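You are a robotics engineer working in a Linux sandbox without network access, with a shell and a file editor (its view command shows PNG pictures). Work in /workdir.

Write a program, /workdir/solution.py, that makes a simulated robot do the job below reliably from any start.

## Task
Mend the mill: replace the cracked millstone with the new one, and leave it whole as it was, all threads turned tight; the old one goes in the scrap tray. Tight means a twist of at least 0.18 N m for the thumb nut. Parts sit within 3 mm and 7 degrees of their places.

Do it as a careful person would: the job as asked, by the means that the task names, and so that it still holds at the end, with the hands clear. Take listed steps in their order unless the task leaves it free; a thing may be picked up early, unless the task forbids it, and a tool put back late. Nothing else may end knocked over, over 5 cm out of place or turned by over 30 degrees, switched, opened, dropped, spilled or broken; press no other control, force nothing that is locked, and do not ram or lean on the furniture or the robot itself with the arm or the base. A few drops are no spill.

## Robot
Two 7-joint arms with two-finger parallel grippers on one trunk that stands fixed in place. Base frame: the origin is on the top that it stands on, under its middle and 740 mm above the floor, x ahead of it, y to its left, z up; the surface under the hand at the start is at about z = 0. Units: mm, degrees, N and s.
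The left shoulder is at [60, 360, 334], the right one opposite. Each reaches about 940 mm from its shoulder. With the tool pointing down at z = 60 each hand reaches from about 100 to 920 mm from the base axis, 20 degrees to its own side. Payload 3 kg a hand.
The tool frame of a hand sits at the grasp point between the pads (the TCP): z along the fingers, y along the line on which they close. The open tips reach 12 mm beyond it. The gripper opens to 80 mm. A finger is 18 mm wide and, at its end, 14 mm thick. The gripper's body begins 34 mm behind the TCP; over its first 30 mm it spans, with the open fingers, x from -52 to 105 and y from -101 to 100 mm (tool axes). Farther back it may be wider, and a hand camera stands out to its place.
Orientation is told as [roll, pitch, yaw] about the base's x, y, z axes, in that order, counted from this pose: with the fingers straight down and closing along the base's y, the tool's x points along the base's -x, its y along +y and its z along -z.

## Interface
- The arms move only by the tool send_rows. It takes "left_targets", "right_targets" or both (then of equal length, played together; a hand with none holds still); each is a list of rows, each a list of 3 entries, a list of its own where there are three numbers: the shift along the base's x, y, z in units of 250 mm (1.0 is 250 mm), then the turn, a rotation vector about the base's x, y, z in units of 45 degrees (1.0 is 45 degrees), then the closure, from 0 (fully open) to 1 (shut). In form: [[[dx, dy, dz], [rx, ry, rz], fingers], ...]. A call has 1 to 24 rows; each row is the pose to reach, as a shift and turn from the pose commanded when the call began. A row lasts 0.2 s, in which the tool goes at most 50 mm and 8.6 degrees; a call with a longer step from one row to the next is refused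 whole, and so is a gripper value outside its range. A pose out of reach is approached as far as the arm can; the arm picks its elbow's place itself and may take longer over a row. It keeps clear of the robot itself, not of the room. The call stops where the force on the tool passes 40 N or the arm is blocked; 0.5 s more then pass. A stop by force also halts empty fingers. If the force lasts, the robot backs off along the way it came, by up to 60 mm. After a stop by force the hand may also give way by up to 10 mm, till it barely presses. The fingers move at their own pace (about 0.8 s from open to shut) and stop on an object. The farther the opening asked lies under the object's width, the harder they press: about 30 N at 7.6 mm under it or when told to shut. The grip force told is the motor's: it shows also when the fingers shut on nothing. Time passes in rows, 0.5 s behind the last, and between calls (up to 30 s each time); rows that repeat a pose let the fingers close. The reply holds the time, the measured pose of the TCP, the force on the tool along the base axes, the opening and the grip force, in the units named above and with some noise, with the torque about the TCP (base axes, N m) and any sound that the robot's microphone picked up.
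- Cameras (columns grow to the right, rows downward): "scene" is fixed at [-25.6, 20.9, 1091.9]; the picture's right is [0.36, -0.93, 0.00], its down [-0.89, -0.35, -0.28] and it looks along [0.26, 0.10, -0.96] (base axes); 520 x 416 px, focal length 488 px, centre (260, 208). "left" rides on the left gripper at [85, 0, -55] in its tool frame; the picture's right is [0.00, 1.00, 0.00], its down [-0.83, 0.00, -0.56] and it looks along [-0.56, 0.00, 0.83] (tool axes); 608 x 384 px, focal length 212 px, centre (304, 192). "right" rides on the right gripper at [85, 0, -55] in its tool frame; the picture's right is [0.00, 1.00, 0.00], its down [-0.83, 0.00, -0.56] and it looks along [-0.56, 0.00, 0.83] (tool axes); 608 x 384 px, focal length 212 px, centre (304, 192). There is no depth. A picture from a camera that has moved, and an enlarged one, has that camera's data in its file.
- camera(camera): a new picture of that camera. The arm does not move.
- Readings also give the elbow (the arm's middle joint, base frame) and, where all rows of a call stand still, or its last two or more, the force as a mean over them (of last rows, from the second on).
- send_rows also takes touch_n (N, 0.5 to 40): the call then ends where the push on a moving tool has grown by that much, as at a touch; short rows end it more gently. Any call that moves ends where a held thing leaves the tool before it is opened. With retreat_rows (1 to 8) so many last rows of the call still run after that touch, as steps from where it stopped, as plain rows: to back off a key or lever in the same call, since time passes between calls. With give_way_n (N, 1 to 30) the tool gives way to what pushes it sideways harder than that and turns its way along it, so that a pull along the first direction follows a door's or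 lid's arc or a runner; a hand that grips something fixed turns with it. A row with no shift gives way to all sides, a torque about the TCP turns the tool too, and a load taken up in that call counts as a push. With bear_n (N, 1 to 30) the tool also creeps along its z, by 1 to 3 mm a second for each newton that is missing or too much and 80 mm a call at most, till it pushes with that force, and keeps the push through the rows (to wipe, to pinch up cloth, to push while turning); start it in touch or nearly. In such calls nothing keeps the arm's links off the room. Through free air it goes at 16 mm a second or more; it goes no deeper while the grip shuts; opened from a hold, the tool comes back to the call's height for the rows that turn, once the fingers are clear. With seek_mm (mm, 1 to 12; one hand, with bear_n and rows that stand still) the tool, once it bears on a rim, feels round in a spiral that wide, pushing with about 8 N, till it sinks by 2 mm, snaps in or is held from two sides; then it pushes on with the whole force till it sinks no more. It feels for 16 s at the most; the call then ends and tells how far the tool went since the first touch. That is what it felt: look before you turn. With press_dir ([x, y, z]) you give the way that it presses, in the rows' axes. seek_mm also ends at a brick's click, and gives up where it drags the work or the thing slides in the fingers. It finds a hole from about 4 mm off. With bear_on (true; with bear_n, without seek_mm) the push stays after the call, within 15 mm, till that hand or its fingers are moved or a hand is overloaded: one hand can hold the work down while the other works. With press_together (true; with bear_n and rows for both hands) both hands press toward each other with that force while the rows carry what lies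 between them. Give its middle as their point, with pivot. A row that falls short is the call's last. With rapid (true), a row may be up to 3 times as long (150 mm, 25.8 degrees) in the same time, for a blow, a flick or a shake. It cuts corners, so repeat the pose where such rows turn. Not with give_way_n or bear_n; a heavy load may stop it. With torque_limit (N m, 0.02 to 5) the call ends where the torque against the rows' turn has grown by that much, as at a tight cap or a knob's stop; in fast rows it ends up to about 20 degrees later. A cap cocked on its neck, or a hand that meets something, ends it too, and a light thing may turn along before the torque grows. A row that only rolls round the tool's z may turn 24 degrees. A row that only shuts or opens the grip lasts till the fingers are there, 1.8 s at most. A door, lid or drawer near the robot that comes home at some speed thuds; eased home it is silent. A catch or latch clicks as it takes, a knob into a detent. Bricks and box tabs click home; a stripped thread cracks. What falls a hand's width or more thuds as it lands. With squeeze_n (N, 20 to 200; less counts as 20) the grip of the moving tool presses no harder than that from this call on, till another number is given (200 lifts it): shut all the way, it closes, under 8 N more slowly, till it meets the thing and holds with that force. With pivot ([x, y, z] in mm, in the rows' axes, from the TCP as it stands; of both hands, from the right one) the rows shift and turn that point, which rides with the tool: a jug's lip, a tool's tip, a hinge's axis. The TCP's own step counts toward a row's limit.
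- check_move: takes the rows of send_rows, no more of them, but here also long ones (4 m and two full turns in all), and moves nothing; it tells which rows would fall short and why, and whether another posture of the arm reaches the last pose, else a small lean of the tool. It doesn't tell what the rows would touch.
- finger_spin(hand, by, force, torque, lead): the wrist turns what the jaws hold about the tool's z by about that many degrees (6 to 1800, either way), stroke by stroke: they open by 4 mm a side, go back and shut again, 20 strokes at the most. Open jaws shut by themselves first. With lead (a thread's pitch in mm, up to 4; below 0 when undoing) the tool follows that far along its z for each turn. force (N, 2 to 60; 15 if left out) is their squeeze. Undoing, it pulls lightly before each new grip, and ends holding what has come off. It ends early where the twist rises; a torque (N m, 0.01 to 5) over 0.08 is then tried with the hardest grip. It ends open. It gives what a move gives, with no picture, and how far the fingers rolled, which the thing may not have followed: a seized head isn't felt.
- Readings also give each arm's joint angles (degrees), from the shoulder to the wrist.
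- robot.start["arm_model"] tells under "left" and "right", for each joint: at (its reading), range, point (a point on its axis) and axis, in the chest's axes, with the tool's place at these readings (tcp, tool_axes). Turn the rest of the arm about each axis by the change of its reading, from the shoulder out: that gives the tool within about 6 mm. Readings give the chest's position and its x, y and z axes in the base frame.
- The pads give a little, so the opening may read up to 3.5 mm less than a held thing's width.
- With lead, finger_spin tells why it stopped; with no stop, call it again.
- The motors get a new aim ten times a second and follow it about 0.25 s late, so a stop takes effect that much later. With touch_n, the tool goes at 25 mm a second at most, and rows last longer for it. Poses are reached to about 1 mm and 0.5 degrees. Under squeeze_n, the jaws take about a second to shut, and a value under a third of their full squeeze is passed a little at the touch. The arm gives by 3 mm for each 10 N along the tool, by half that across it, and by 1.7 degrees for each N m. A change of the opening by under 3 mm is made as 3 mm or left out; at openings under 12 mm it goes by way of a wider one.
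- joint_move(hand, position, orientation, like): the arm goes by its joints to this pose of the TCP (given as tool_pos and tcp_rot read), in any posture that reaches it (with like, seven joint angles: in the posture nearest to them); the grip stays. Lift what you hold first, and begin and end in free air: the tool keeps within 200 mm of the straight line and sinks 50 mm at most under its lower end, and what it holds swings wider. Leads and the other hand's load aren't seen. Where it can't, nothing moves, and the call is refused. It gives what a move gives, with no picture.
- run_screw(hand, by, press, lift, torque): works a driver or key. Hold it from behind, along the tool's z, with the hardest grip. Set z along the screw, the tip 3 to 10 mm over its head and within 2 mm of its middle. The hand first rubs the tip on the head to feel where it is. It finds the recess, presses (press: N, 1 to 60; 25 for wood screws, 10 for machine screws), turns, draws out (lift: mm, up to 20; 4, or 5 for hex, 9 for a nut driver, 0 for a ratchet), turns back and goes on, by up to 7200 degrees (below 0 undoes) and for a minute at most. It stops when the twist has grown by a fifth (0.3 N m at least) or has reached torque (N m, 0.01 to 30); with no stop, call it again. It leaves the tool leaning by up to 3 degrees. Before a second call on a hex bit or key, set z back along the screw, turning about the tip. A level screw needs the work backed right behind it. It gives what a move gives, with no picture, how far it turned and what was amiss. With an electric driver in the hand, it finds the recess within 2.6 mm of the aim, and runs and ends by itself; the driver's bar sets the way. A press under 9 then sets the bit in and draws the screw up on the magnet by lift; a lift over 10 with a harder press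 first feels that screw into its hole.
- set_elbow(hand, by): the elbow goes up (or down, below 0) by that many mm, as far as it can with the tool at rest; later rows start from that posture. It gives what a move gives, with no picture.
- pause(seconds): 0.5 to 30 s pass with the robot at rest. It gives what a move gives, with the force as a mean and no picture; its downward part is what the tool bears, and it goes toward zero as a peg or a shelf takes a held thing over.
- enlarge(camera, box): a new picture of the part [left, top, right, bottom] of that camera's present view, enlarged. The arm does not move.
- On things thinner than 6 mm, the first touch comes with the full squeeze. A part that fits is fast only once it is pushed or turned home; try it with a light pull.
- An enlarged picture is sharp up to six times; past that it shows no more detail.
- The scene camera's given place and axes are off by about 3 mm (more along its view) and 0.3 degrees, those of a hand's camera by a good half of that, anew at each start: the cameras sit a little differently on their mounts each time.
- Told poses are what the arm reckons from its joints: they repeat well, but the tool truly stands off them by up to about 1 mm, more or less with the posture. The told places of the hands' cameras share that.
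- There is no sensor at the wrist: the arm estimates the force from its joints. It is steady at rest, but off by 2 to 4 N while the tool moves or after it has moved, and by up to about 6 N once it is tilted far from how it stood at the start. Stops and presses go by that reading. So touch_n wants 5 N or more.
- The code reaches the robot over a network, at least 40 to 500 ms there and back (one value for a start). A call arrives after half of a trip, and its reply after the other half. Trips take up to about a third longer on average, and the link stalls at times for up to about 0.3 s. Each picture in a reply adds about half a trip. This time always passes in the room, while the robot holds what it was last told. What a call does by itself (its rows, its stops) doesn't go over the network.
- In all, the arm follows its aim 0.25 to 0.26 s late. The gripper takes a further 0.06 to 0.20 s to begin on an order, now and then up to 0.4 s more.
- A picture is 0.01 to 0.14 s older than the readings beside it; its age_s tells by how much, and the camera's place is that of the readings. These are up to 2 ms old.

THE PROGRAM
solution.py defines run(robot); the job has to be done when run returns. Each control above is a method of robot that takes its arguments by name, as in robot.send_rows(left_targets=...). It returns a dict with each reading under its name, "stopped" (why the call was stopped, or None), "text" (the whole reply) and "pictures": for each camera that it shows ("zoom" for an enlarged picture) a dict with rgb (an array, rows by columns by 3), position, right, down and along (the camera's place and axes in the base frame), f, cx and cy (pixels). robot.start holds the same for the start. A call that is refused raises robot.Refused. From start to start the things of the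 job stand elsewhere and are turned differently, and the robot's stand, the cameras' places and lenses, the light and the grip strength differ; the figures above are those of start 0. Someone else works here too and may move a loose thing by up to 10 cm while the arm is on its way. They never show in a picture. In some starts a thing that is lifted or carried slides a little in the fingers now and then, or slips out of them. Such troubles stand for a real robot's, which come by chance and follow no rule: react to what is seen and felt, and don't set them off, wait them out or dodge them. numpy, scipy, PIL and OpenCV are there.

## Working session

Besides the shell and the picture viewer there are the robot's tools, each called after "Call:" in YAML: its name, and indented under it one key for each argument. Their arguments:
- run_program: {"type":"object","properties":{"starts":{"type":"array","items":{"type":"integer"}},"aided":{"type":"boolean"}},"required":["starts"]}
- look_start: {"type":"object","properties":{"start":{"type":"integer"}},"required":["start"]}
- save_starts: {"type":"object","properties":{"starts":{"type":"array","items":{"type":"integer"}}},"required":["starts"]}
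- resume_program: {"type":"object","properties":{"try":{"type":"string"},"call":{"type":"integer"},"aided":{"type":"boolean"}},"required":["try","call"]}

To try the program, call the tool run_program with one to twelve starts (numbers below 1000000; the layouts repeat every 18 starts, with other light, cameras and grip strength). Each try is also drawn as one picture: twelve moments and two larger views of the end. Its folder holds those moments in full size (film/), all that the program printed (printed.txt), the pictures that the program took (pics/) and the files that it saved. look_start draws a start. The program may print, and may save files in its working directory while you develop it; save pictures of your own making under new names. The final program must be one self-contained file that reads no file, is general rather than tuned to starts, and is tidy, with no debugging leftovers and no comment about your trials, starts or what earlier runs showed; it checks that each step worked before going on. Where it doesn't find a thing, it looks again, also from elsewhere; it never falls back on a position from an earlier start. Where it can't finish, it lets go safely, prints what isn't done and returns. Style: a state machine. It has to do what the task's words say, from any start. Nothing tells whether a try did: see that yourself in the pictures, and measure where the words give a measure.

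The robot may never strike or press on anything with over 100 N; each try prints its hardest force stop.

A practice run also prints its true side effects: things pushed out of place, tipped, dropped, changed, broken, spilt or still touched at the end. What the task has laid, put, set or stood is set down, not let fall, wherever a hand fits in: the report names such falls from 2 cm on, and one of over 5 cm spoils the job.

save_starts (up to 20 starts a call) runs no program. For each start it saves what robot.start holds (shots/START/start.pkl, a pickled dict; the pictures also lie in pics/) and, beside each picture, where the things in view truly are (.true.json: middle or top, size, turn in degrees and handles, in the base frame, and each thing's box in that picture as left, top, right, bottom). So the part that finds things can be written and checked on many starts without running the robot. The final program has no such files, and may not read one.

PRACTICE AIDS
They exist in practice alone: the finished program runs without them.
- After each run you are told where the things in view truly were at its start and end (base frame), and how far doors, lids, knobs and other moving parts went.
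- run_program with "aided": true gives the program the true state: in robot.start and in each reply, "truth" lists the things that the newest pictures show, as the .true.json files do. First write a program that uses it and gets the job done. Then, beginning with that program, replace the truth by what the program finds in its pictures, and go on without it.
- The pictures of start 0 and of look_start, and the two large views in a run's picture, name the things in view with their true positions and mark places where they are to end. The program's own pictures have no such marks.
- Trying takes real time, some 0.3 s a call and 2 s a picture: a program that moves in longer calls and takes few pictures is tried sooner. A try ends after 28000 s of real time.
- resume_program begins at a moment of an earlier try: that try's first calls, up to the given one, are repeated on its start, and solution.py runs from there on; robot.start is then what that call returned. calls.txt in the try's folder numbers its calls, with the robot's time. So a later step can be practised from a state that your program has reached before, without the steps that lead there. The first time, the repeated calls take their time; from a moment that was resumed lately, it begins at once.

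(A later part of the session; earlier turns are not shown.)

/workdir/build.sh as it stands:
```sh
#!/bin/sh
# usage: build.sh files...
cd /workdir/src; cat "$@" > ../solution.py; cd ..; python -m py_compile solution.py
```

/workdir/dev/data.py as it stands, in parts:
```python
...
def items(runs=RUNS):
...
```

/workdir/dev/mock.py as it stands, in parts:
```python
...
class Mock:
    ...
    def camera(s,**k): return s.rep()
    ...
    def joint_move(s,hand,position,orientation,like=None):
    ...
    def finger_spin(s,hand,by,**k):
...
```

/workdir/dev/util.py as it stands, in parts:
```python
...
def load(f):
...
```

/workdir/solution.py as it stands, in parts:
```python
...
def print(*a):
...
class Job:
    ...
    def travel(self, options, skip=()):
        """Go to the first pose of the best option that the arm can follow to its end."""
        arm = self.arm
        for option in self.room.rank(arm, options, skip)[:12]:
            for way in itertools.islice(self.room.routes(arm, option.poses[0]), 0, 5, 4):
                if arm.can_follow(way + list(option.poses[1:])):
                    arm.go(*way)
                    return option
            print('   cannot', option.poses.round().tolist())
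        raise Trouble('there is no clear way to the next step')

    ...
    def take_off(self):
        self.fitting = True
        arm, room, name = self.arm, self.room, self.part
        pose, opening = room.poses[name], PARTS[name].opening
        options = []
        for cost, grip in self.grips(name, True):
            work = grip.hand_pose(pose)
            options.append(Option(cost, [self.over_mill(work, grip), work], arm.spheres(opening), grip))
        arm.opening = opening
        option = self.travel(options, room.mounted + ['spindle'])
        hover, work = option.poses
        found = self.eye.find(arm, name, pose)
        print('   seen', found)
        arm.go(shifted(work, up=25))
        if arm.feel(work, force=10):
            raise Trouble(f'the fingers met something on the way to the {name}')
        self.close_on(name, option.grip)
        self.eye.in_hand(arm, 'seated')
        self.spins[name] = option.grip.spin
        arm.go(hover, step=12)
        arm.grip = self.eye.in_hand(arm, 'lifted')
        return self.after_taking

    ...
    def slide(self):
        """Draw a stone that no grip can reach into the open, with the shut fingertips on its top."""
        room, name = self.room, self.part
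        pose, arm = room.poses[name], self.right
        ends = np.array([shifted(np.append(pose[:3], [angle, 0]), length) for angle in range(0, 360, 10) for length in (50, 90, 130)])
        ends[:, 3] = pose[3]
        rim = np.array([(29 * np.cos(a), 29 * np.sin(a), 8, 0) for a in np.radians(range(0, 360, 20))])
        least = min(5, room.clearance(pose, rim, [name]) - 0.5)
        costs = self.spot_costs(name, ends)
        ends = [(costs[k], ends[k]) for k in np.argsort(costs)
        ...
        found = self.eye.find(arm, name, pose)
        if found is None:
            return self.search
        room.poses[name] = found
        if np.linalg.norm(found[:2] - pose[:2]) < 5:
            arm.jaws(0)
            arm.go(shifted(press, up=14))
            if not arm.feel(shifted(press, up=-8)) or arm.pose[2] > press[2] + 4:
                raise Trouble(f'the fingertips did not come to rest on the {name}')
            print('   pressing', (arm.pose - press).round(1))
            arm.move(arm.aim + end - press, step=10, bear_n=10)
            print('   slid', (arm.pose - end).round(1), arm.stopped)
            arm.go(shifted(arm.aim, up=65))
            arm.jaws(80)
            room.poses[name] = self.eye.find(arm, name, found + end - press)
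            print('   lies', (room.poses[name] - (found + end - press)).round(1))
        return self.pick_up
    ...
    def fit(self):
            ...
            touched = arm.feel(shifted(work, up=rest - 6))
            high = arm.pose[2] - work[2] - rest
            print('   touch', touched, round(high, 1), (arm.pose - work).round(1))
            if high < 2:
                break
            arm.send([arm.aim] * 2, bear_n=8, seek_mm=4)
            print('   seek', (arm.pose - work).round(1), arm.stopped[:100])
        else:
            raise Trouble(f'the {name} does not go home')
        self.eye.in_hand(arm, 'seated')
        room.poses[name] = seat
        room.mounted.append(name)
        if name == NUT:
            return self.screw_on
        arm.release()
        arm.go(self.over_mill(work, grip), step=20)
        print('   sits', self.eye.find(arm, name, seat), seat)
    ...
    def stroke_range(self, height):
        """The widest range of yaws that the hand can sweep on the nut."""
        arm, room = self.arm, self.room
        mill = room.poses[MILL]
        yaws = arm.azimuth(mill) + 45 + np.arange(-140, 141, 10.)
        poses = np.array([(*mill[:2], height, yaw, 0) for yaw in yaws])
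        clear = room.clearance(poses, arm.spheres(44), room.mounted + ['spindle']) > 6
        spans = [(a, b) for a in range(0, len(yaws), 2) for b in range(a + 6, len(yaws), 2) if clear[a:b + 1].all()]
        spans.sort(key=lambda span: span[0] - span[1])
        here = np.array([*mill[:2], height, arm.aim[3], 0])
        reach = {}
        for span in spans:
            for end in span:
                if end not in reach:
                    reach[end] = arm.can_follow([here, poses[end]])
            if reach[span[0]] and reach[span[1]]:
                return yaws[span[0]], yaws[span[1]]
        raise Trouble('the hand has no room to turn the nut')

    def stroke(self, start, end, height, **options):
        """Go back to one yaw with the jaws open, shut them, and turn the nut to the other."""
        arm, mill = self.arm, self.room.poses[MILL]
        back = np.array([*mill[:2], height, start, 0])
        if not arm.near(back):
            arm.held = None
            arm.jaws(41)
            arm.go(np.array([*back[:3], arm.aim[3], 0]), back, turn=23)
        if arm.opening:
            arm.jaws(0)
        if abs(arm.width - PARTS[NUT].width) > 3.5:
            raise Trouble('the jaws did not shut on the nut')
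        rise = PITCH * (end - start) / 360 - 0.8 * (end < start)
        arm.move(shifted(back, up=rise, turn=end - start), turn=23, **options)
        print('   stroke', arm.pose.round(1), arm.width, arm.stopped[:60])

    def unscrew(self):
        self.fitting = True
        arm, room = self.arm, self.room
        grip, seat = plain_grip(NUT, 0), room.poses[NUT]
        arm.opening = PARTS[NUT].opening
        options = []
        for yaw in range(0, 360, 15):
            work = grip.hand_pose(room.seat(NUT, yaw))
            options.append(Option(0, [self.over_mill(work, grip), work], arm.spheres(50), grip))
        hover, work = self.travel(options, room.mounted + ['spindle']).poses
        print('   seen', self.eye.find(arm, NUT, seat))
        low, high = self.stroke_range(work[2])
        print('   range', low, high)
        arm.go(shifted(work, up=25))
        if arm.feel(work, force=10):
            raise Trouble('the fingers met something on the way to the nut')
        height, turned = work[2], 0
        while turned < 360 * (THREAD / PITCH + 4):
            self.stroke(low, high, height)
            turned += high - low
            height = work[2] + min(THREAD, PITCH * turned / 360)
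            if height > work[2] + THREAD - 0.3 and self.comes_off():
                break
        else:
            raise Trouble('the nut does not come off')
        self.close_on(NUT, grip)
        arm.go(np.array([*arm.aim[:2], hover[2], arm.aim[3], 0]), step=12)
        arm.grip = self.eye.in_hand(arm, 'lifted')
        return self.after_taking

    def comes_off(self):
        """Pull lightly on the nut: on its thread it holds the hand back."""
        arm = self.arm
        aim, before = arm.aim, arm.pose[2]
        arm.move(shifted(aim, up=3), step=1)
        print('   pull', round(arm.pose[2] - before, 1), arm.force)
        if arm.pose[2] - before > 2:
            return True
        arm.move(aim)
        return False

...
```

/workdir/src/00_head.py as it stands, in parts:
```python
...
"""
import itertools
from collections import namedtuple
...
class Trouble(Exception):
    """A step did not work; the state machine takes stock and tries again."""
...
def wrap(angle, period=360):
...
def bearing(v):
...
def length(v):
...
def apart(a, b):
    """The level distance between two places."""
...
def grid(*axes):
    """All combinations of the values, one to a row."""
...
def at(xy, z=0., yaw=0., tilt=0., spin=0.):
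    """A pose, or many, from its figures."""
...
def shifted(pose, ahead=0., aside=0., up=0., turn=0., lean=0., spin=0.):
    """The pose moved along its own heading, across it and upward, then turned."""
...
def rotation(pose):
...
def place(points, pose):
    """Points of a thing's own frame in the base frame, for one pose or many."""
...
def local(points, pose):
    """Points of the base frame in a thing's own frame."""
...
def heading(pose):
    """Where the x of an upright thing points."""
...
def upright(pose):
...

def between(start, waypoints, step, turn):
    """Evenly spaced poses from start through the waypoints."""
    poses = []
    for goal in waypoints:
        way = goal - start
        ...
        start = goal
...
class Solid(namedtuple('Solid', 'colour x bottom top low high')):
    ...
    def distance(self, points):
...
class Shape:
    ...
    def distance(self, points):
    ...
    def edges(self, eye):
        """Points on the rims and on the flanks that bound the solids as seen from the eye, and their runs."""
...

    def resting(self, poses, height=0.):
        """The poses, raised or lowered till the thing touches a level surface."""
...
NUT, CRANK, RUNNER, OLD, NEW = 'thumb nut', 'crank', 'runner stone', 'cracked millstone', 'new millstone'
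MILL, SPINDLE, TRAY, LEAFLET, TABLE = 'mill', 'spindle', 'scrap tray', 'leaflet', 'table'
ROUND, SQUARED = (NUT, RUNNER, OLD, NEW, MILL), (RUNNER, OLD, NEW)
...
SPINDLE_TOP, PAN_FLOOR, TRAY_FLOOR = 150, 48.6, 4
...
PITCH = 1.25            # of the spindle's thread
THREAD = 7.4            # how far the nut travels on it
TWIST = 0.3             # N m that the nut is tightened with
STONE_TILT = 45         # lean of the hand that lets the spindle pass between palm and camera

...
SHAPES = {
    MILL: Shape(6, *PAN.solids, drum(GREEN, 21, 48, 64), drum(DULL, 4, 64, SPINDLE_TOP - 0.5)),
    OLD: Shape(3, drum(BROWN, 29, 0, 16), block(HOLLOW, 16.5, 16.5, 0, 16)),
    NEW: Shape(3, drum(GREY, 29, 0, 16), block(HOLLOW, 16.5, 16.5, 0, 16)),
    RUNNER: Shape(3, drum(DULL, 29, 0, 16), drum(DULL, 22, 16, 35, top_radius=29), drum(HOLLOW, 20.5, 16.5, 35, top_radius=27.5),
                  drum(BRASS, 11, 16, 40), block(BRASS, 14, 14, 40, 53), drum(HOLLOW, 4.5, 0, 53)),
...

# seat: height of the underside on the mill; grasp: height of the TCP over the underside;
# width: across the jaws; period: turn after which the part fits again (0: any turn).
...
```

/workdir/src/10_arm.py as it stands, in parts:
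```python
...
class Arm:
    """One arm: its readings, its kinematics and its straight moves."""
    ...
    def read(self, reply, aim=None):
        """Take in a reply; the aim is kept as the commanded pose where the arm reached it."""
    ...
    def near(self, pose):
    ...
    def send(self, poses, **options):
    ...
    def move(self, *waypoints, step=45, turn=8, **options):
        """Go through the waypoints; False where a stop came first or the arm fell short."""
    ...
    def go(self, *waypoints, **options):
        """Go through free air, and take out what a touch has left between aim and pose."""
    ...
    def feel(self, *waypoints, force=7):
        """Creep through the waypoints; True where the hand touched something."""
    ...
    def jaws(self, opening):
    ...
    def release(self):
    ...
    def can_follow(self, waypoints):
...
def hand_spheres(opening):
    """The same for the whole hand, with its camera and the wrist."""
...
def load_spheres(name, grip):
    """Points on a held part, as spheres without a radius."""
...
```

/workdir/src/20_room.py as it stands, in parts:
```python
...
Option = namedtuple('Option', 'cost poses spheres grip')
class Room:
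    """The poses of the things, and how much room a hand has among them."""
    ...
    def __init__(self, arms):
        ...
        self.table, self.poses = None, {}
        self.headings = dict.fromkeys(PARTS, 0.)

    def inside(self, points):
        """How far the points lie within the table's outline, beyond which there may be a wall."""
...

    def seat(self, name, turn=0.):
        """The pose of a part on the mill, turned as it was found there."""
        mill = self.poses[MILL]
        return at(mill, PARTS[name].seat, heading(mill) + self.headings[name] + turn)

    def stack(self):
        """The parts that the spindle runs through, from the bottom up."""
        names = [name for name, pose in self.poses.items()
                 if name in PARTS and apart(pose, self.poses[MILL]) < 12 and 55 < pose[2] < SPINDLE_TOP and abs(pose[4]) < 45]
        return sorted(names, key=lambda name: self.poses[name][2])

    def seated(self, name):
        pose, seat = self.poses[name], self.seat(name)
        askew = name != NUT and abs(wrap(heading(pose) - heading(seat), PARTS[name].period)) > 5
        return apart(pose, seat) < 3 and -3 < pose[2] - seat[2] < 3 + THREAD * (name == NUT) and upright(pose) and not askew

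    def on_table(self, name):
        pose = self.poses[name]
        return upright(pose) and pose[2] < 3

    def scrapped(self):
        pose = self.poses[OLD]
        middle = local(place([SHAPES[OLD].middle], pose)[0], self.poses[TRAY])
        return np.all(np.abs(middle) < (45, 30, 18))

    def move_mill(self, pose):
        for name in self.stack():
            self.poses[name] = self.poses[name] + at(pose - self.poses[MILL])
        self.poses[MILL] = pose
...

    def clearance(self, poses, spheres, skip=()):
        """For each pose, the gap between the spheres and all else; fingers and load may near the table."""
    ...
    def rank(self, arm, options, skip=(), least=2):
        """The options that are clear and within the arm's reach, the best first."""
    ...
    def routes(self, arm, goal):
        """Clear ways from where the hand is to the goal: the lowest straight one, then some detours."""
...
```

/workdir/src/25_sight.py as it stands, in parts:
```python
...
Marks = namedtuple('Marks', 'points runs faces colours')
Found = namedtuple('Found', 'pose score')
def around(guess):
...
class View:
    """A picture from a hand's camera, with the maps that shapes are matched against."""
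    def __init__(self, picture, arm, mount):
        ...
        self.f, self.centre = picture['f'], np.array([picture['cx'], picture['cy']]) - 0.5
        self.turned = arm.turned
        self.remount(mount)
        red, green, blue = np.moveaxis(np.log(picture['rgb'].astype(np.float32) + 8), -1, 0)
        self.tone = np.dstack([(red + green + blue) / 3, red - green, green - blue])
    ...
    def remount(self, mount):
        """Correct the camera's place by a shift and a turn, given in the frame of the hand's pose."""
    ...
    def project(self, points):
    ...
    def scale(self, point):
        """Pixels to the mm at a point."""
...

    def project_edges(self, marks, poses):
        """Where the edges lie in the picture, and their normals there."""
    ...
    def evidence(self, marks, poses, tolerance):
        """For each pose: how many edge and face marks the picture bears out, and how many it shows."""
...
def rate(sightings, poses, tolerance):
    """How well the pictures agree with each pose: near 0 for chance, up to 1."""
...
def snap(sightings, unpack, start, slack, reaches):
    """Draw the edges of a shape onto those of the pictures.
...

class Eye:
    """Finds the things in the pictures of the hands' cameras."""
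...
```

```bash
cd /workdir; python - <<'E'
p='src/00_head.py'; s=open(p).read()
a=s.index("# seat: height of the underside")
s=s[:a]+'''# seat: height of the underside on the mill; period: turn after which the part fits again;
# holds: where the middle of the pads may take it; stances: (tilt, spin) in which it can lie.
Part = namedtuple('Part', 'seat period holds stances')
Hold = namedtuple('Hold', 'x z width')
PARTS = {
    OLD: Part(64, 90, [Hold(0, 13.7, 58)], [(0, 0), (90, 0)]),
    NEW: Part(64, 90, [Hold(0, 13.7, 58)], [(0, 0), (90, 0)]),
    RUNNER: Part(80, 90, [Hold(0, 50, 14), Hold(0, 10, 58)], [(0, 0), (90, 0), (141, 0)]),
    CRANK: Part(120, 360, [Hold(0, 10.5, 30), Hold(82, 27, 22)], [(0, 0), (90, 90), (90, -90)]),
    NUT: Part(134, 15, [Hold(0, 17, 30)], [(0, 0), (90, 0), (180, 0)]),
}
ORDER = [NEW, RUNNER, CRANK, NUT]


class Grip(namedtuple('Grip', 'ahead aside up spin tilt width')):
    """How a part sits in the hand: the hand's offset and lean when the part is level."""

    @classmethod
    def of(cls, hand, part, width):
        part = facing(part, hand[3])
        return cls(*local(hand[:3], at(part, *part[2:5])), part[5], wrap(hand[4] - part[4]), width)

    @property
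    def opening(self):
        """Of the jaws on the way in."""
        return min(80, self.width + 22)

    def hand_pose(self, part):
        frame = at(part, part[2], heading(part) - self.spin, part[4])
        point = place([self[:3]], frame)[0]
        return at(point, point[2], frame[3], wrap(part[4] + self.tilt))

    def part_pose(self, hand):
        frame = shifted(hand, lean=-self.tilt)
        point = place(-np.stack(self[:3], -1)[..., None, :], frame)[..., 0, :]
        return at(point, point[..., 2], frame[..., 3], frame[..., 4], self.spin)
'''
s=s.replace('''def between(start''','''def facing(pose, yaw):
    """The same pose told with this yaw; what it leans to the side of that is dropped."""
    axes = rotation(at((0, 0), yaw=-yaw)) @ rotation(pose)
    tilt = bearing(axes[[2, 0], 2])
    return at(pose, pose[2], yaw, tilt, bearing(rotation(at((0, 0), tilt=-tilt)) @ axes[:, 0]))


def between(start''')
s=s.replace('''    def resting(self, poses, height=0.):''','''    def centred(self, poses):
        """The poses, shifted till the thing's middle lies over their places."""
        return poses - at(place([self.middle], poses)[..., 0, :] - poses[..., :3])

    def resting(self, poses, height=0.):''')
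s=s.replace("STONE_TILT = 45 ","LOWEST = 15.5           # height of the TCP that keeps the fingertips off the table\nSTONE_TILT = 45 ")
open(p,'w').write(s)

p='src/20_room.py'; s=open(p).read()
s=s.replace("        self.headings = dict.fromkeys(PARTS, 0.)\n","        self.crank_turn = 0.\n")
a=s.index("    def seat(self"); b=s.index("    def scrapped")
s=s[:a]+'''    def seat(self, name, turn=0.):
        """The pose of a part on the mill, with crank and runner turned as they were found there."""
        mill = self.poses[MILL]
        return at(mill, PARTS[name].seat, heading(mill) + self.crank_turn * (name in (CRANK, RUNNER)) + turn)

    def threaded(self, pose):
        return MILL in self.poses and apart(pose, self.poses[MILL]) < 12 and 55 < pose[2] < SPINDLE_TOP and abs(pose[4]) < 45

    def stack(self):
        """The parts that the spindle runs through, from the bottom up."""
        names = [name for name, pose in self.poses.items() if name in PARTS and self.threaded(pose)]
        return sorted(names, key=lambda name: self.poses[name][2])

    def seated(self, name):
        pose, seat = self.poses[name], self.seat(name)
        askew = name in (CRANK, RUNNER) and abs(wrap(heading(pose) - heading(seat), PARTS[name].period)) > 5
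        return apart(pose, seat) < 4 and -5 < pose[2] - seat[2] < 5 + THREAD * (name == NUT) and upright(pose) and not askew

    def built(self):
        """How many parts of the mended mill are in their places."""
        return len(list(itertools.takewhile(lambda names: names[0] == names[1] and self.seated(names[0]), zip(self.stack(), ORDER))))

    def strays(self):
        """The parts that lie on the mill without being threaded on it."""
        return [name for name, pose in self.poses.items() if name in PARTS and name not in self.stack()
                and apart(pose, self.poses[MILL]) < 110 and place([SHAPES[name].middle], pose)[0, 2] > 45]

'''+s[b:]
s=s.replace('''        pose = self.poses[OLD]
        middle = local(place([SHAPES[OLD].middle], pose)[0], self.poses[TRAY])
        return np.all(np.abs(middle) < (45, 30, 18))
''','''        if OLD not in self.poses or TRAY not in self.poses:
            return False
        middle = local(place([SHAPES[OLD].middle], self.poses[OLD])[0], self.poses[TRAY])
        return np.all(np.abs(middle) < (38, 25, 17))
''')
s=s.replace('''    def clearance(self''','''    def relief(self):
        """A function that tells how high the low things reach at any points of the table."""
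        heights, cell = np.zeros((600, 600)), 4

        def index(points):
            return tuple(np.moveaxis(np.clip(points[..., :2] / cell + 300.5, 0, 599).astype(int), -1, 0))

        for name, pose in self.poses.items():
            if name != LEAFLET:
                shape = SHAPES[name]
                points = grid(*map(np.arange, shape.hull.min(0), shape.hull.max(0) + 1, (2.5, 2.5, 2)))
                points = place(points[shape.distance(points) < 0.5], pose)
                np.maximum.at(heights, index(points), points[:, 2])
        return lambda points: heights[index(points)]

    def clearance(self''')
open(p,'w').write(s)

p='src/25_sight.py'; s=open(p).read()
s=s.replace("        self.turned = arm.turned\n","        self.turned = arm.turned\n        self.load = arm.held and (arm.held, arm.grip.part_pose(arm.pose))\n")
a=s.index("class Eye:")
s=s[:a]+'''class Matcher:
    """Fits the shapes of the things to views."""

    def __init__(self, room):
        self.room = room

    def marks(self, name, pose, eye, shown):
        """The marks that the thing does not hide from the eye itself, and that pass the test shown."""
        shape, eye = SHAPES[name], local(eye, pose)

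        def visible(points, notes):
            far = length(eye - points)[:, None]
            rays = points[:, None] + (eye - points)[:, None] * np.minimum(np.geomspace(1, 300, 45) / far, 0.8)[..., None]
            keep = (shape.distance(rays).min(1) > -0.15) & shown(place(rays.reshape(-1, 3), pose).reshape(rays.shape))
            return points[keep], notes[keep]

        return Marks(*visible(*shape.edges(eye)), *visible(shape.faces, shape.colours))

    def outline(self, name, pose):
        """The marks that a thing shows from above."""
        return self.marks(name, pose, pose[:3] + (0, 0, 2e3), lambda rays: True)

    def sightings(self, name, views, pose):
        """For each view that shows the thing, the marks that nothing else hides."""
        def shown(rays):
            clear = self.room.distance(rays, [name], 0)
            if view.load and view.load[0] != name:
                clear = np.minimum(clear, SHAPES[view.load[0]].distance(local(rays, view.load[1])) - 2)
            return (clear.min(1) > -0.5) & view.shows(rays[:, 0])

        found = []
        for view in views:
            marks = self.marks(name, pose, view.position, shown)
            if len(marks.points) > 8:
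                found.append((view, marks))
        return found

    def spin(self, name, views, pose, tolerance):
        """How far a thing that is mostly round is spun from the pose, going by its other edges."""
        marks, half = self.outline(name, pose), (PARTS[name].period if name in PARTS else 360) / 2
        keyed = np.abs(np.sum(marks.points * marks.runs, 1)) > 0.15 * length(marks.points[:, :2])
        keyed &= np.abs(marks.runs[:, 2]) < 0.1
        if not keyed.any():
            return 0
        marks, spins = marks._replace(points=marks.points[keyed], runs=marks.runs[keyed]), np.arange(-half, half, 3)
        return spins[np.argmax(rate([(view, marks) for view in views], shifted(pose, spin=spins), tolerance))]

    def track(self, name, views, unpack, offsets, slack, step):
        """Choose among offsets, which unpack turns into poses, and draw the best onto the edges."""
        offset = np.zeros(6)
        for reaches in ((), (1.5 * step, step), (0.7 * step, 0.5 * step)):
            if reaches and slack[5] >= 45:
                offset[5] += self.spin(name, views, unpack(offset), 0.4 * reaches[0])
            sightings = self.sightings(name, views, unpack(offset))
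            if not sightings:
                return Found(unpack(offset), 0)
            if reaches:
                offset = snap(sightings, unpack, offset, np.maximum(slack, 0.01), reaches)
            else:
                offset += offsets[np.argmax(rate(sightings, unpack(offsets), 0.6 * step))]
        return Found(unpack(offset), rate(sightings, unpack(offset)[None], 0.25 * step)[0])

    def settle(self, name, views, guess):
        """Track a thing that lies about where and how it is thought to."""
        step, tilted = SHAPES[name].spacing / 2 + 0.5, not upright(guess)
        shifts, rises, leans = step * np.arange(-5, 6), [0], np.arange(-1, 2) * 8 if tilted else [0]
        turns = np.arange(-4, 5) * min(4, 500 / SHAPES[name].radius) if tilted or name not in ROUND else np.zeros(1)
        spin = 60 if name in SQUARED else 10 * tilted * (name == CRANK)
        slack = [20, 20, 3 * (tilted or guess[2] > 1), 20 * turns.any(), 6 * tilted, spin]
        if self.room.threaded(guess) and not tilted:
            step, shifts, rises = 1.5, (-1.5, 0, 1.5), np.arange(-9, 9.1, 1.5)
            slack = [1, 1, 6, slack[3], 2 * (name == CRANK), spin]
        return self.track(name, views, around(guess), grid(shifts, shifts, rises, turns, leans, [0]), slack, step)

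    def in_fingers(self, name, views, grip, hand):
        """Track a held part, which may have slid or swung between the pads."""
        def unpack(offset):
            return Grip(*np.add(grip, offset).T).part_pose(hand)

        shifts, leans = np.arange(-10, 10.1, 1.25), np.arange(-24, 25, 4)
        return self.track(name, views, unpack, grid(shifts, [0], shifts, [0], leans, [0]), [2, 0.5, 6, 3, 3, 0], 1.25)

    def sweep(self, name, views, groups, count=5):
        """Try groups of poses, each of one tilt and spin, and settle the likeliest; the best comes first."""
        shape, scores, best = SHAPES[name], [], []
        groups = [poses for poses in groups if len(poses)]
        if not groups:
            return []
        for poses in groups:
            marks = Marks(*(part[::len(part) // 60 + 1] for part in self.outline(name, poses[0])))
            scores.append(rate([(view, marks) for view in views], poses, shape.spacing / 2 + 1))
        poses, scores = np.vstack(groups), np.concatenate(scores)
        for _ in range(count):
            pose = poses[np.argmax(scores)]
            scores[(apart(poses, pose) < shape.radius / 2) & (np.abs(wrap(poses - pose)[:, 3:]).max(1) < 45)] = -1
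            best.append(self.settle(name, views, pose))
        return sorted(best, key=lambda found: -found.score)

    def spots(self, name, views, middle=None, reach=np.inf):
        """The places within reach of a middle where the views show something other than bare table."""
        step = SHAPES[name].spacing + 2
        spots = at(grid(np.arange(-300, 900, step), np.arange(-800, 800, step)), 15)[:, :3]
        spots = spots[(self.room.inside(spots) > 0) & (middle is None or apart(spots, middle) < reach)]
        return spots[np.any([view.busy(spots) for view in views], 0)]

    def lying(self, name, spots, stances):
        """For each stance, the poses in which the thing may rest on the table or on other things at the spots."""
        shape, relief = SHAPES[name], self.room.relief()
        if name not in PARTS:
            spots = spots[self.room.distance(spots) > 8]
        for tilt, spin in stances:
            yaws = np.arange(0, 180 if name == TRAY else 360, np.clip(1000 / shape.radius, 5, 20))
            group = []
            for yaw in [0] if name in ROUND and tilt % 180 == 0 else yaws:
                poses = shape.resting(shape.centred(at((0, 0), 0, yaw, tilt, spin))) + at(spots)
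                if name in PARTS:
                    hull = place(shape.hull, poses)
                    poses[:, 2] += (relief(hull) - hull[..., 2]).max(1)
                group.append(poses)
            yield np.vstack(group)

    def hanging(self, name):
        """Groups of poses in which a part may sit or hang on the spindle."""
        heights = np.arange(PARTS[name].seat - 1, SPINDLE_TOP - 2, 3)
        for tilt in (0,) if name in (NUT, RUNNER) else (0, 12, 22):
            yaws = range(0, 360, 6) if name == CRANK else range(0, 360, 30) if tilt else [0]
            yield at(self.room.poses[MILL]) + grid((-2, 0, 2), (-2, 0, 2), heights, yaws, [tilt], [0])

    def table(self, views):
        """The pose of the table under the mill: that with the most edge that the pictures bear out."""
        marks, shifts = Marks(*(part[::4] for part in self.outline(TABLE, np.zeros(6)))), np.arange(-480, 481, 30)
        poses = [at(self.room.poses[MILL][:2] + grid(shifts, shifts), yaw=yaw) for yaw in range(0, 180, 4)]
        support = [sum(view.evidence(marks, some, 15)[0] for view in views) for some in poses]
        return self.settle(TABLE, views, np.vstack(poses)[np.argmax(support)])

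    def calibrate(self, views):
        """Fit the mill's pose and the mount of the camera to close views from several sides."""
        mill, sightings = self.room.poses[MILL], []
        for name in [MILL] + [name for name in self.room.stack() if name != CRANK]:
            pose = self.room.poses[name]
            for view, marks in self.sightings(name, views, pose):
                points, ahead = (local(place(points, pose), mill) for points in (marks.points, marks.points + marks.runs))
                sightings.append((view, marks._replace(points=points, runs=ahead - points)))

        def unpack(figures):
            for view in views:
                view.remount(figures[3:])
            return mill + at(figures, yaw=figures[2])

        figures = snap(sightings, unpack, np.zeros(9), np.array([10, 10, 10, 2, 2, 2, 0.2, 0.2, 0.2]), (4, 3, 2, 1.5, 1, 1))
        return unpack(figures), figures[3:]


class Eye:
    """The camera on one hand."""

    PLAUSIBLE, SURE, PLAIN = 0.15, 0.27, 0.42
    ASPECT = 608 / 384

    def __init__(self, robot, arm, matcher):
        self.robot, self.arm, self.matcher = robot, arm, matcher
        self.mount = np.zeros(6)
        self.whole = self.taken_at = None

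    def picture(self):
        hand = self.arm.hand
        self.whole, self.taken_at = View(self.robot.camera(camera=hand)['pictures'][hand], self.arm, self.mount), self.arm.pose
        return self.whole

    def zoom(self, name, pose, margin=18):
        """An enlarged picture of a thing; the box is aimed by way of the last whole picture."""
        points = place(local(place(SHAPES[name].hull, pose), self.arm.pose), self.taken_at)
        size, pixels = np.array(self.whole.open.shape[::-1]), self.whole.project(points)
        low, high = np.clip([pixels.min(0), pixels.max(0)], 0, size)
        half = np.max((high - low) / 2 / (self.ASPECT, 1)) + margin * self.whole.scale(points.mean(0))
        half = np.clip(half, size[1] / 12, size[1] / 2) * np.array([self.ASPECT, 1])
        middle = np.clip((low + high) / 2, half, size - half)
        box = [int(round(side)) for side in (*(middle - half), *(middle + half))]
        return View(self.robot.enlarge(camera=self.arm.hand, box=box)['pictures']['zoom'], self.arm, self.mount)

    def check(self, name, guess):
        """Look closely at a thing that is thought to lie about so."""
        return self.matcher.settle(name, [self.zoom(name, guess)], guess)

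    def check_grip(self):
        """The grip as the camera shows it, or None where the part is not where it should be."""
        name, grip, hand = self.arm.held, self.arm.grip, self.arm.pose
        found = self.matcher.in_fingers(name, [self.zoom(name, grip.part_pose(hand), 10)], grip, hand)
        if found.score < self.SURE:
            return None
        seen = Grip.of(hand, found.pose, grip.width)
        return seen._replace(aside=0, spin=grip.spin if name == RUNNER else seen.spin)

    def hunt(self, name, views, middle=None, reach=np.inf):
        """Seek a thing in whole views: first lying flat, then fallen over, then leaning on the mill or the tray."""
        matcher, poses, best = self.matcher, self.matcher.room.poses, Found(middle, 0)
        spots = matcher.spots(name, views, middle, reach)
        rounds = [matcher.lying(name, spots, [(0, 0)])]
        if name in PARTS:
            by_things = np.any([apart(spots, poses[thing]) < 115 for thing in (MILL, TRAY) if thing in poses], 0)
            leaning = grid((20, 45, 68, 115, 160), range(0, 360, 90) if name == CRANK else [0])
            rounds += [matcher.hanging(name), matcher.lying(name, spots, PARTS[name].stances[1:]),
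                       matcher.lying(name, spots[by_things], leaning)]
        for groups in rounds:
            likely = [found for found in matcher.sweep(name, views, groups)[:3] if found.score > self.PLAUSIBLE]
            for found in likely:
                best = max(best, self.check(name, found.pose), key=lambda found: found.score)
                if best.score > self.PLAIN:
                    return best
        return best

    def find(self, name, pose):
        """Where a thing that lay at this pose is at rest, by two pictures that agree; or None."""
        misses = 0
        for _ in range(8):
            found = self.check(name, pose)
            if found.score < self.PLAIN:
                found = max(found, self.hunt(name, [self.picture()], pose, 150), key=lambda found: found.score)
            if found.score < self.SURE:
                misses += 1
                if misses == 2:
                    break
            elif agree(name, found.pose, pose):
                return found.pose
            else:
                pose = found.pose
        return None


def agree(name, one, other):
    """Whether two poses put a thing in the same place."""
    ends = [(0, 0, 0), (0, 0, 20), (82 * (name == CRANK), 0, 0)]
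    turned = name in SQUARED and upright(one) and abs(wrap(heading(one) - heading(other), 90)) > 6
    return np.all(np.abs(place(ends, one) - place(ends, other)) < (2.5, 2.5, 4.5)) and not turned
'''
s=s.replace('''    def project_edges(self''','''    def shows(self, points):
        return self.open[self.index(self.project(points))] > 0

    def busy(self, points):
        """Whether the picture shows something other than wood close to the points."""
        wood = ndimage.minimum_filter(self.likeness[0], 2 * int(20 * self.f / self.position[2]) + 1)
        return self.shows(points) & (wood[self.index(self.project(points))] < 0.4)

    def project_edges(self''')
open(p,'w').write(s)
E
cat > src/40_job.py <<'E'


# ---------------------------------------------------------------- The job

class Job:
    """The state machine: each state does one step, checks it and returns the next state."""

    LOOKOUTS = [(340, 60, 430, 0, -5), (370, 60, 430, 0, 34), (330, -200, 430, -20, 15), (330, 220, 430, 30, 15)]
    MOST_STEPS, MOST_TROUBLES = 250, 15

    def __init__(self, robot):
        self.robot = robot
        self.arm, self.idle_arm = Arm(robot, 'right'), Arm(robot, 'left')
        self.room = Room([self.arm, self.idle_arm])
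        self.matcher = Matcher(self.room)
        self.eye = Eye(robot, self.arm, self.matcher)
        self.views = []
        self.part = self.grip = None    # the part at hand, and the grip that is planned on it
        self.fitting = False            # whether that grip serves on the spindle
        self.way_out = []               # poses that lead from the work back into free air
        self.spins = {}                 # the grips that the parts came off with
        self.lost = {}                  # things to search for, with their last known poses
        self.planned = None             # the pose of the work in hand
        self.failed = []                # such poses, where the work went wrong
        self.studied = self.tight = self.done = False

    def run(self):
        state = self.clear_left_arm
        for _ in range(self.MOST_STEPS):
            try:
                state = state()
            except (Trouble, self.robot.Refused):
                self.failed.append(self.planned)
                self.planned, state = None, self.recover
            if state is None or len(self.failed) > self.MOST_TROUBLES:
                break
        self.finish()

    # Moving about

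    def travel(self, options, skip=()):
        """Go to the first pose of the best option that the arm can follow to its end."""
        arm, room = self.arm, self.room
        failed = [pose for pose in self.failed if pose is not None]
        options = [option._replace(cost=option.cost + 50 * sum(
            length(option.poses[-1][:3] - pose[:3]) < 20 and abs(wrap(option.poses[-1][3] - pose[3])) < 25 for pose in failed))
            for option in options]
        for option in room.rank(arm, options, skip)[:20]:
            for way in room.routes(arm, option.poses[0]):
                if arm.can_follow(way + list(option.poses[1:])):
                    self.planned, self.way_out = option.poses[-1], []
                    arm.go(*way, step=30 if arm.held else 45)
                    return option
        raise Trouble('there is no clear way to the next step')

    def look_from(self, poses, costs):
        self.arm.opening = 80
        self.travel([Option(cost, [pose], hand_spheres(80), None) for pose, cost in zip(poses, costs)])

    def back_out(self, **options):
        while self.way_out:
            way, self.way_out = self.way_out, []
            self.arm.go(*way, **options)

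    def over_spindle(self, pose, grip):
        return at(pose, max(200, SPINDLE_TOP + 18 + grip.up), *pose[3:])

    # Finding things

    def clear_left_arm(self):
        """Look from the left, then swing that arm round its base, where it leaves the table to the right one."""
        arm = self.idle_arm
        arm.go(at((330, 520), 520))
        self.views = [Eye(self.robot, arm, self.matcher).picture()]
        for azimuth, radius, height, like in ((75, 340, 540, [-30, 0, 125, 0, 95, 0]), (135, 340, 540, [-30, 0, 125, 0, 95, 0]),
                                              (135, 480, 370, [5, 0, 120, 0, 62, 0])):
            position = shifted(at(arm.shoulder, height, azimuth), radius)[:3].tolist()
            arm.read(self.robot.joint_move(hand=arm.hand, position=position, orientation=[0, 0, azimuth], like=[-azimuth, *like]))
        return self.survey

    def survey(self):
        """Find the mill, the table and what stands on it, from as many lookouts as that takes."""
        room, matcher, views = self.room, self.matcher, self.views
        for count, lookout in enumerate(self.LOOKOUTS):
            self.arm.go(np.append(lookout, 0.))
            views.append(self.eye.picture())
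            for name in (MILL, LEAFLET) if count else ():
                if name not in room.poses:
                    found = matcher.sweep(name, views, matcher.lying(name, matcher.spots(name, views), [(0, 0)]))
                    if not found or found[0].score < Eye.SURE:
                        break
                    room.poses[name] = found[0].pose
                    if name == MILL:
                        room.poses[MILL][3] += matcher.spin(MILL, views, found[0].pose, 2)
                        room.poses.update({part: room.seat(part) for part in (OLD, RUNNER, NUT)})
                        room.table = matcher.table(views).pose
            if LEAFLET in room.poses:
                break
        if MILL not in room.poses:
            return None
        for name in (TRAY, NEW):
            self.note(name, self.eye.hunt(name, views), room.poses[MILL])
        return self.study_mill

    def note(self, name, found, otherwise):
        if found.score < Eye.SURE:
            self.lost[name] = otherwise
        else:
            self.room.poses[name] = found.pose

    def study_mill(self):
        """Measure the mill closely from three sides."""
        room, views, turns = self.room, [], np.arange(-60, 61, 15)
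        mill = room.poses[MILL]
        for turn, tilt in ((-80, 0), (30, 35), (100, 0)):
            self.look_from(at(mill, 215, self.arm.azimuth(mill) + turn + turns, tilt), np.abs(turns))
            views.append(self.eye.zoom(MILL, mill))
        if self.part is None:
            for found in self.matcher.sweep(CRANK, views, self.matcher.hanging(CRANK), 2)[:1]:
                self.note(CRANK, found, mill)
        pose, self.eye.mount = self.matcher.calibrate(views)
        room.move_mill(pose)
        if self.part is None and CRANK in room.stack():
            room.crank_turn = heading(self.matcher.settle(CRANK, views, room.poses[CRANK]).pose) - heading(pose)
            room.poses.update({part: room.seat(part) for part in (RUNNER, CRANK)})
        elif room.stack():
            self.look_at(room.stack()[-1])
        self.studied = True
        return self.decide

    def look_at(self, name):
        """Bring a thing's pose up to date from where the hand is; False where it has gone from there."""
        room = self.room
        before = room.poses.pop(name)
        pose = self.eye.find(name, before)
        if pose is None:
            self.lost[name] = before
            return False
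        if name == RUNNER and upright(pose) and upright(before):
            pose = at(pose, pose[2], heading(before) + wrap(heading(pose) - heading(before), 90))
        room.poses[name] = pose
        if name in room.stack() and room.seated(name):
            seat, risen = room.seat(name), pose[2] - PARTS[name].seat
            room.poses[name] = shifted(seat, up=min(risen + 1, THREAD) * (name == NUT and risen > 2.5))
        return True

    def search(self):
        """Look for a lost thing from above its last place, then all over the table."""
        room, arm = self.room, self.arm
        name, last = self.lost.popitem()
        mill = room.poses[MILL]
        places = place(grid((0, -380, 380), (-230, 230), [0]), room.table)
        for target in [last, mill] + sorted(places, key=lambda point: apart(point, last)):
            choices = grid((0, 120, 240), (250, 330, 400), range(-120, 181, 30), (34, 15))
            nearer, height, turn, tilt = choices.T
            spots = shifted(at(target, yaw=arm.azimuth(target)), -nearer)
            poses = shifted(at(spots, height, spots[:, 3] + turn, tilt), 40 - height * np.tan(np.radians(34 - tilt)))
            try:
                self.look_from(poses, nearer / 4 + height / 8 - tilt)
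            except Trouble:
                if arm.stopped:
                    self.lost[name] = last
                    raise
                continue
            found = self.eye.hunt(name, [self.eye.picture()])
            if found.score > Eye.SURE:
                room.poses[name] = found.pose
                break
        return self.decide

    # Choosing the next step

    def decide(self):
        room = self.room
        stack, built = room.stack(), room.built()
        if not self.studied:
            return self.study_mill
        if self.lost:
            return self.search
        if room.strays():
            self.part = room.strays()[0]
        elif len(stack) > built:
            self.part = stack[-1]
        elif not room.scrapped() and OLD in room.poses and TRAY in room.poses:
            self.part = OLD
        elif built < len(ORDER) or not self.tight:
            self.part = ORDER[min(built, len(ORDER) - 1)]
        else:
            return self.inspect
        return self.approach if self.part in room.poses else None

    def is_next(self, name):
        """Whether the mill is ready for this part."""
        room = self.room
        below = [other for other in room.stack() if other != name]
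        return name in ORDER and below == ORDER[:ORDER.index(name)] and room.built() >= len(below)

    def after_taking(self):
        if self.part == OLD and TRAY in self.room.poses:
            return self.scrap
        return self.fit if self.fitting and self.is_next(self.part) else self.set_aside

    # Taking hold

    def grips(self, name, fitting):
        """The ways to hold a part as it lies: (cost, grip, pose of the hand)."""
        pose, holds = self.room.poses[name], PARTS[name].holds
        if upright(pose) or self.room.threaded(pose):
            spins = {CRANK: np.add.outer([180] if fitting else [0, 180], [0, -15, 15, -30, 30]).ravel(), RUNNER: range(0, 360, 90)}
            yaws = heading(pose) - spins[name] if name in spins else range(0, 360, 10)
            holds, tilts = holds[:1], [STONE_TILT * (name in (OLD, NEW))] if fitting else [0, 15, 30, 45]
        elif fitting:
            return
        else:
            yaws, holds, tilts = pose[3] + np.array([0, 180]), holds[name == RUNNER:], range(-25, 51, 15)
        for yaw, hold, tilt in itertools.product(yaws, holds, tilts):
            point = place([(hold.x, 0, hold.z)], pose)[0]
            point = place([(0, 0, 4)], at(point, point[2], yaw, tilt))[0]
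            work = at(point, max(point[2], LOWEST - (tilt == 0)), yaw, tilt)
            grip = Grip.of(work, pose, hold.width)
            spheres = hand_spheres(grip.opening)
            if np.all(SHAPES[name].distance(local(place(spheres[:, :3], work), pose)) > spheres[:, 3]):
                cost = abs(tilt) / 5 + 2 * abs(self.lean(name, grip))
                if name == CRANK and upright(pose):
                    cost += abs(wrap(grip.spin, 180))
                yield cost + 40 * (abs(wrap(grip.spin - self.spins.get(name, grip.spin))) > 5), grip, work

    def lean(self, name, grip):
        """How far a part in this grip still leans when the hand, close to the table, rights it as far as it can."""
        return np.clip(grip.tilt, -25, 50) - grip.tilt

    def ways_to_take(self, name, fitting):
        room, options = self.room, []
        for cost, grip, work in self.grips(name, fitting):
            hand = hand_spheres(grip.opening)
            if name in room.stack():
                options.append(Option(cost, [self.over_spindle(work, grip), work], hand, grip))
                continue
            for out in (0, 60):
                poses = [shifted(work, out, up=65), shifted(work, out, up=6), work]
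                free = room.clearance(between(work, poses[::-1], 8, 8), load_spheres(name, grip), [name])
                if free.min() >= min(6, free[0] - 0.5 - 2 * (work[2] > 60)) and free[-3:].min() >= 6:
                    options.append(Option(cost + out / 6, poses, hand, grip))
        return options

    def approach(self):
        """Bring the open jaws round the part, looking at it on the way."""
        arm, room, name = self.arm, self.room, self.part
        threaded = name in room.stack()
        skip = room.stack() + [SPINDLE] if threaded else [name]
        for self.fitting in (True,) if threaded else (False,) if name == OLD else (True, False):
            options = self.ways_to_take(name, self.fitting)
            if threaded or room.rank(arm, options, skip, least=7):
                break
        else:
            if name in (OLD, NEW) and upright(room.poses[name]) and room.poses[name][2] < 2:
                return self.slide
        arm.opening = min((option.grip.opening for option in options), default=80)
        option = self.travel(options, skip)
        was_seated = threaded and room.seated(name)
        if not self.look_at(name) or threaded != (name in room.stack()) or threaded and was_seated < room.seated(name):
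            return self.decide
        changes = [(wrap(work - option.poses[-1]), grip) for _, grip, work in self.grips(name, self.fitting)]
        change, self.grip = min(changes, key=lambda pair: length(pair[0]), default=(np.full(6, 99), None))
        if length(change) > 7:
            return self.decide
        *way_in, work = option.poses + change
        self.way_out = [shifted(work, up=6)] + way_in[::-1]
        arm.opening = self.grip.opening
        arm.go(shifted(way_in[-1], up=20) if len(way_in) > 1 else shifted(work, up=25))
        if arm.feel(*way_in[1:], work, force=10):
            raise Trouble(f'the fingers met something on the way to the {name}')
        if not threaded:
            found = self.eye.check(name, room.poses[name])
            if found.score < Eye.PLAUSIBLE or found.score > Eye.SURE and not agree(name, found.pose, room.poses[name]):
                self.back_out()
                return self.decide
        if name == NUT and threaded:
            return self.screw_on if self.is_next(NUT) else self.unscrew
        return self.lift

    def lift(self):
        arm, room, name = self.arm, self.room, self.part
        arm.jaws(0)
        if not -3.5 < arm.width - self.grip.width < 2.5:
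            raise Trouble(f'the jaws did not shut on the {name}')
        if name in (CRANK, RUNNER) and name in room.stack() and room.seated(name):
            self.spins[name] = self.grip.spin
        arm.held, arm.grip = name, self.grip
        del room.poses[name]
        self.tight = False
        self.back_out(step=12)
        self.check_grip()
        self.fitting &= abs(arm.grip.tilt - STONE_TILT * (name in (OLD, NEW))) < 9
        return self.after_taking

    def check_grip(self):
        grip = self.eye.check_grip()
        if grip is None:
            self.fitting = False
        else:
            self.arm.grip = grip

    def slide(self):
        """Draw a stone that no grip can reach into the open, with the shut fingertips on its top."""
        arm, room, name = self.arm, self.room, self.part
        pose = room.poses[name]
        ends = pose + at(shifted(at((0, 0), yaw=np.arange(0, 360, 10)[:, None]), np.array([50, 90, 130])).reshape(-1, 6))
        rim = np.pad(SHAPES[name].hull, ((0, 0), (0, 1)))
        least, costs = min(5, room.clearance(pose, rim, [name]) - 0.5), self.spot_costs(name, ends)
        ends = [(costs[k], ends[k]) for k in np.argsort(costs)
                if room.clearance(between(pose, [ends[k]], 10, 1), rim, [name]).min() >= least][:8]
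        options = []
        for (cost, end), off, yaw, tilt in itertools.product(ends, (0, 16), range(0, 360, 20), (0, 25)):
            press = shifted(at(pose, 29 + tilt / 12, bearing(pose - room.poses[MILL]), tilt), off, turn=yaw)
            options.append(Option(cost + off + tilt, [shifted(press, up=65), press, press + end - pose], hand_spheres(0), None))
        arm.opening = 80
        hover, press, end = self.travel(options, [name]).poses
        if self.look_at(name) and apart(room.poses[name], pose) < 5:
            arm.jaws(0)
            self.way_out = [hover]
            arm.go(shifted(press, up=14))
            if not arm.feel(shifted(press, up=-6)) or arm.pose[2] > press[2] + 4:
                raise Trouble(f'the fingertips did not come to rest on the {name}')
            self.way_out = []
            arm.move(arm.aim + end - press, step=10, bear_n=10, press_dir=[0, 0, -1])
            room.poses[name] = room.poses[name] + at(arm.pose - press)
            arm.go(shifted(arm.aim, up=65))
            arm.jaws(80)
            self.look_at(name)
        return self.decide

    # Setting down

    def spot_costs(self, name, spots):
        """How ill each pose on the table suits the part."""
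        room, arm = self.room, self.arm
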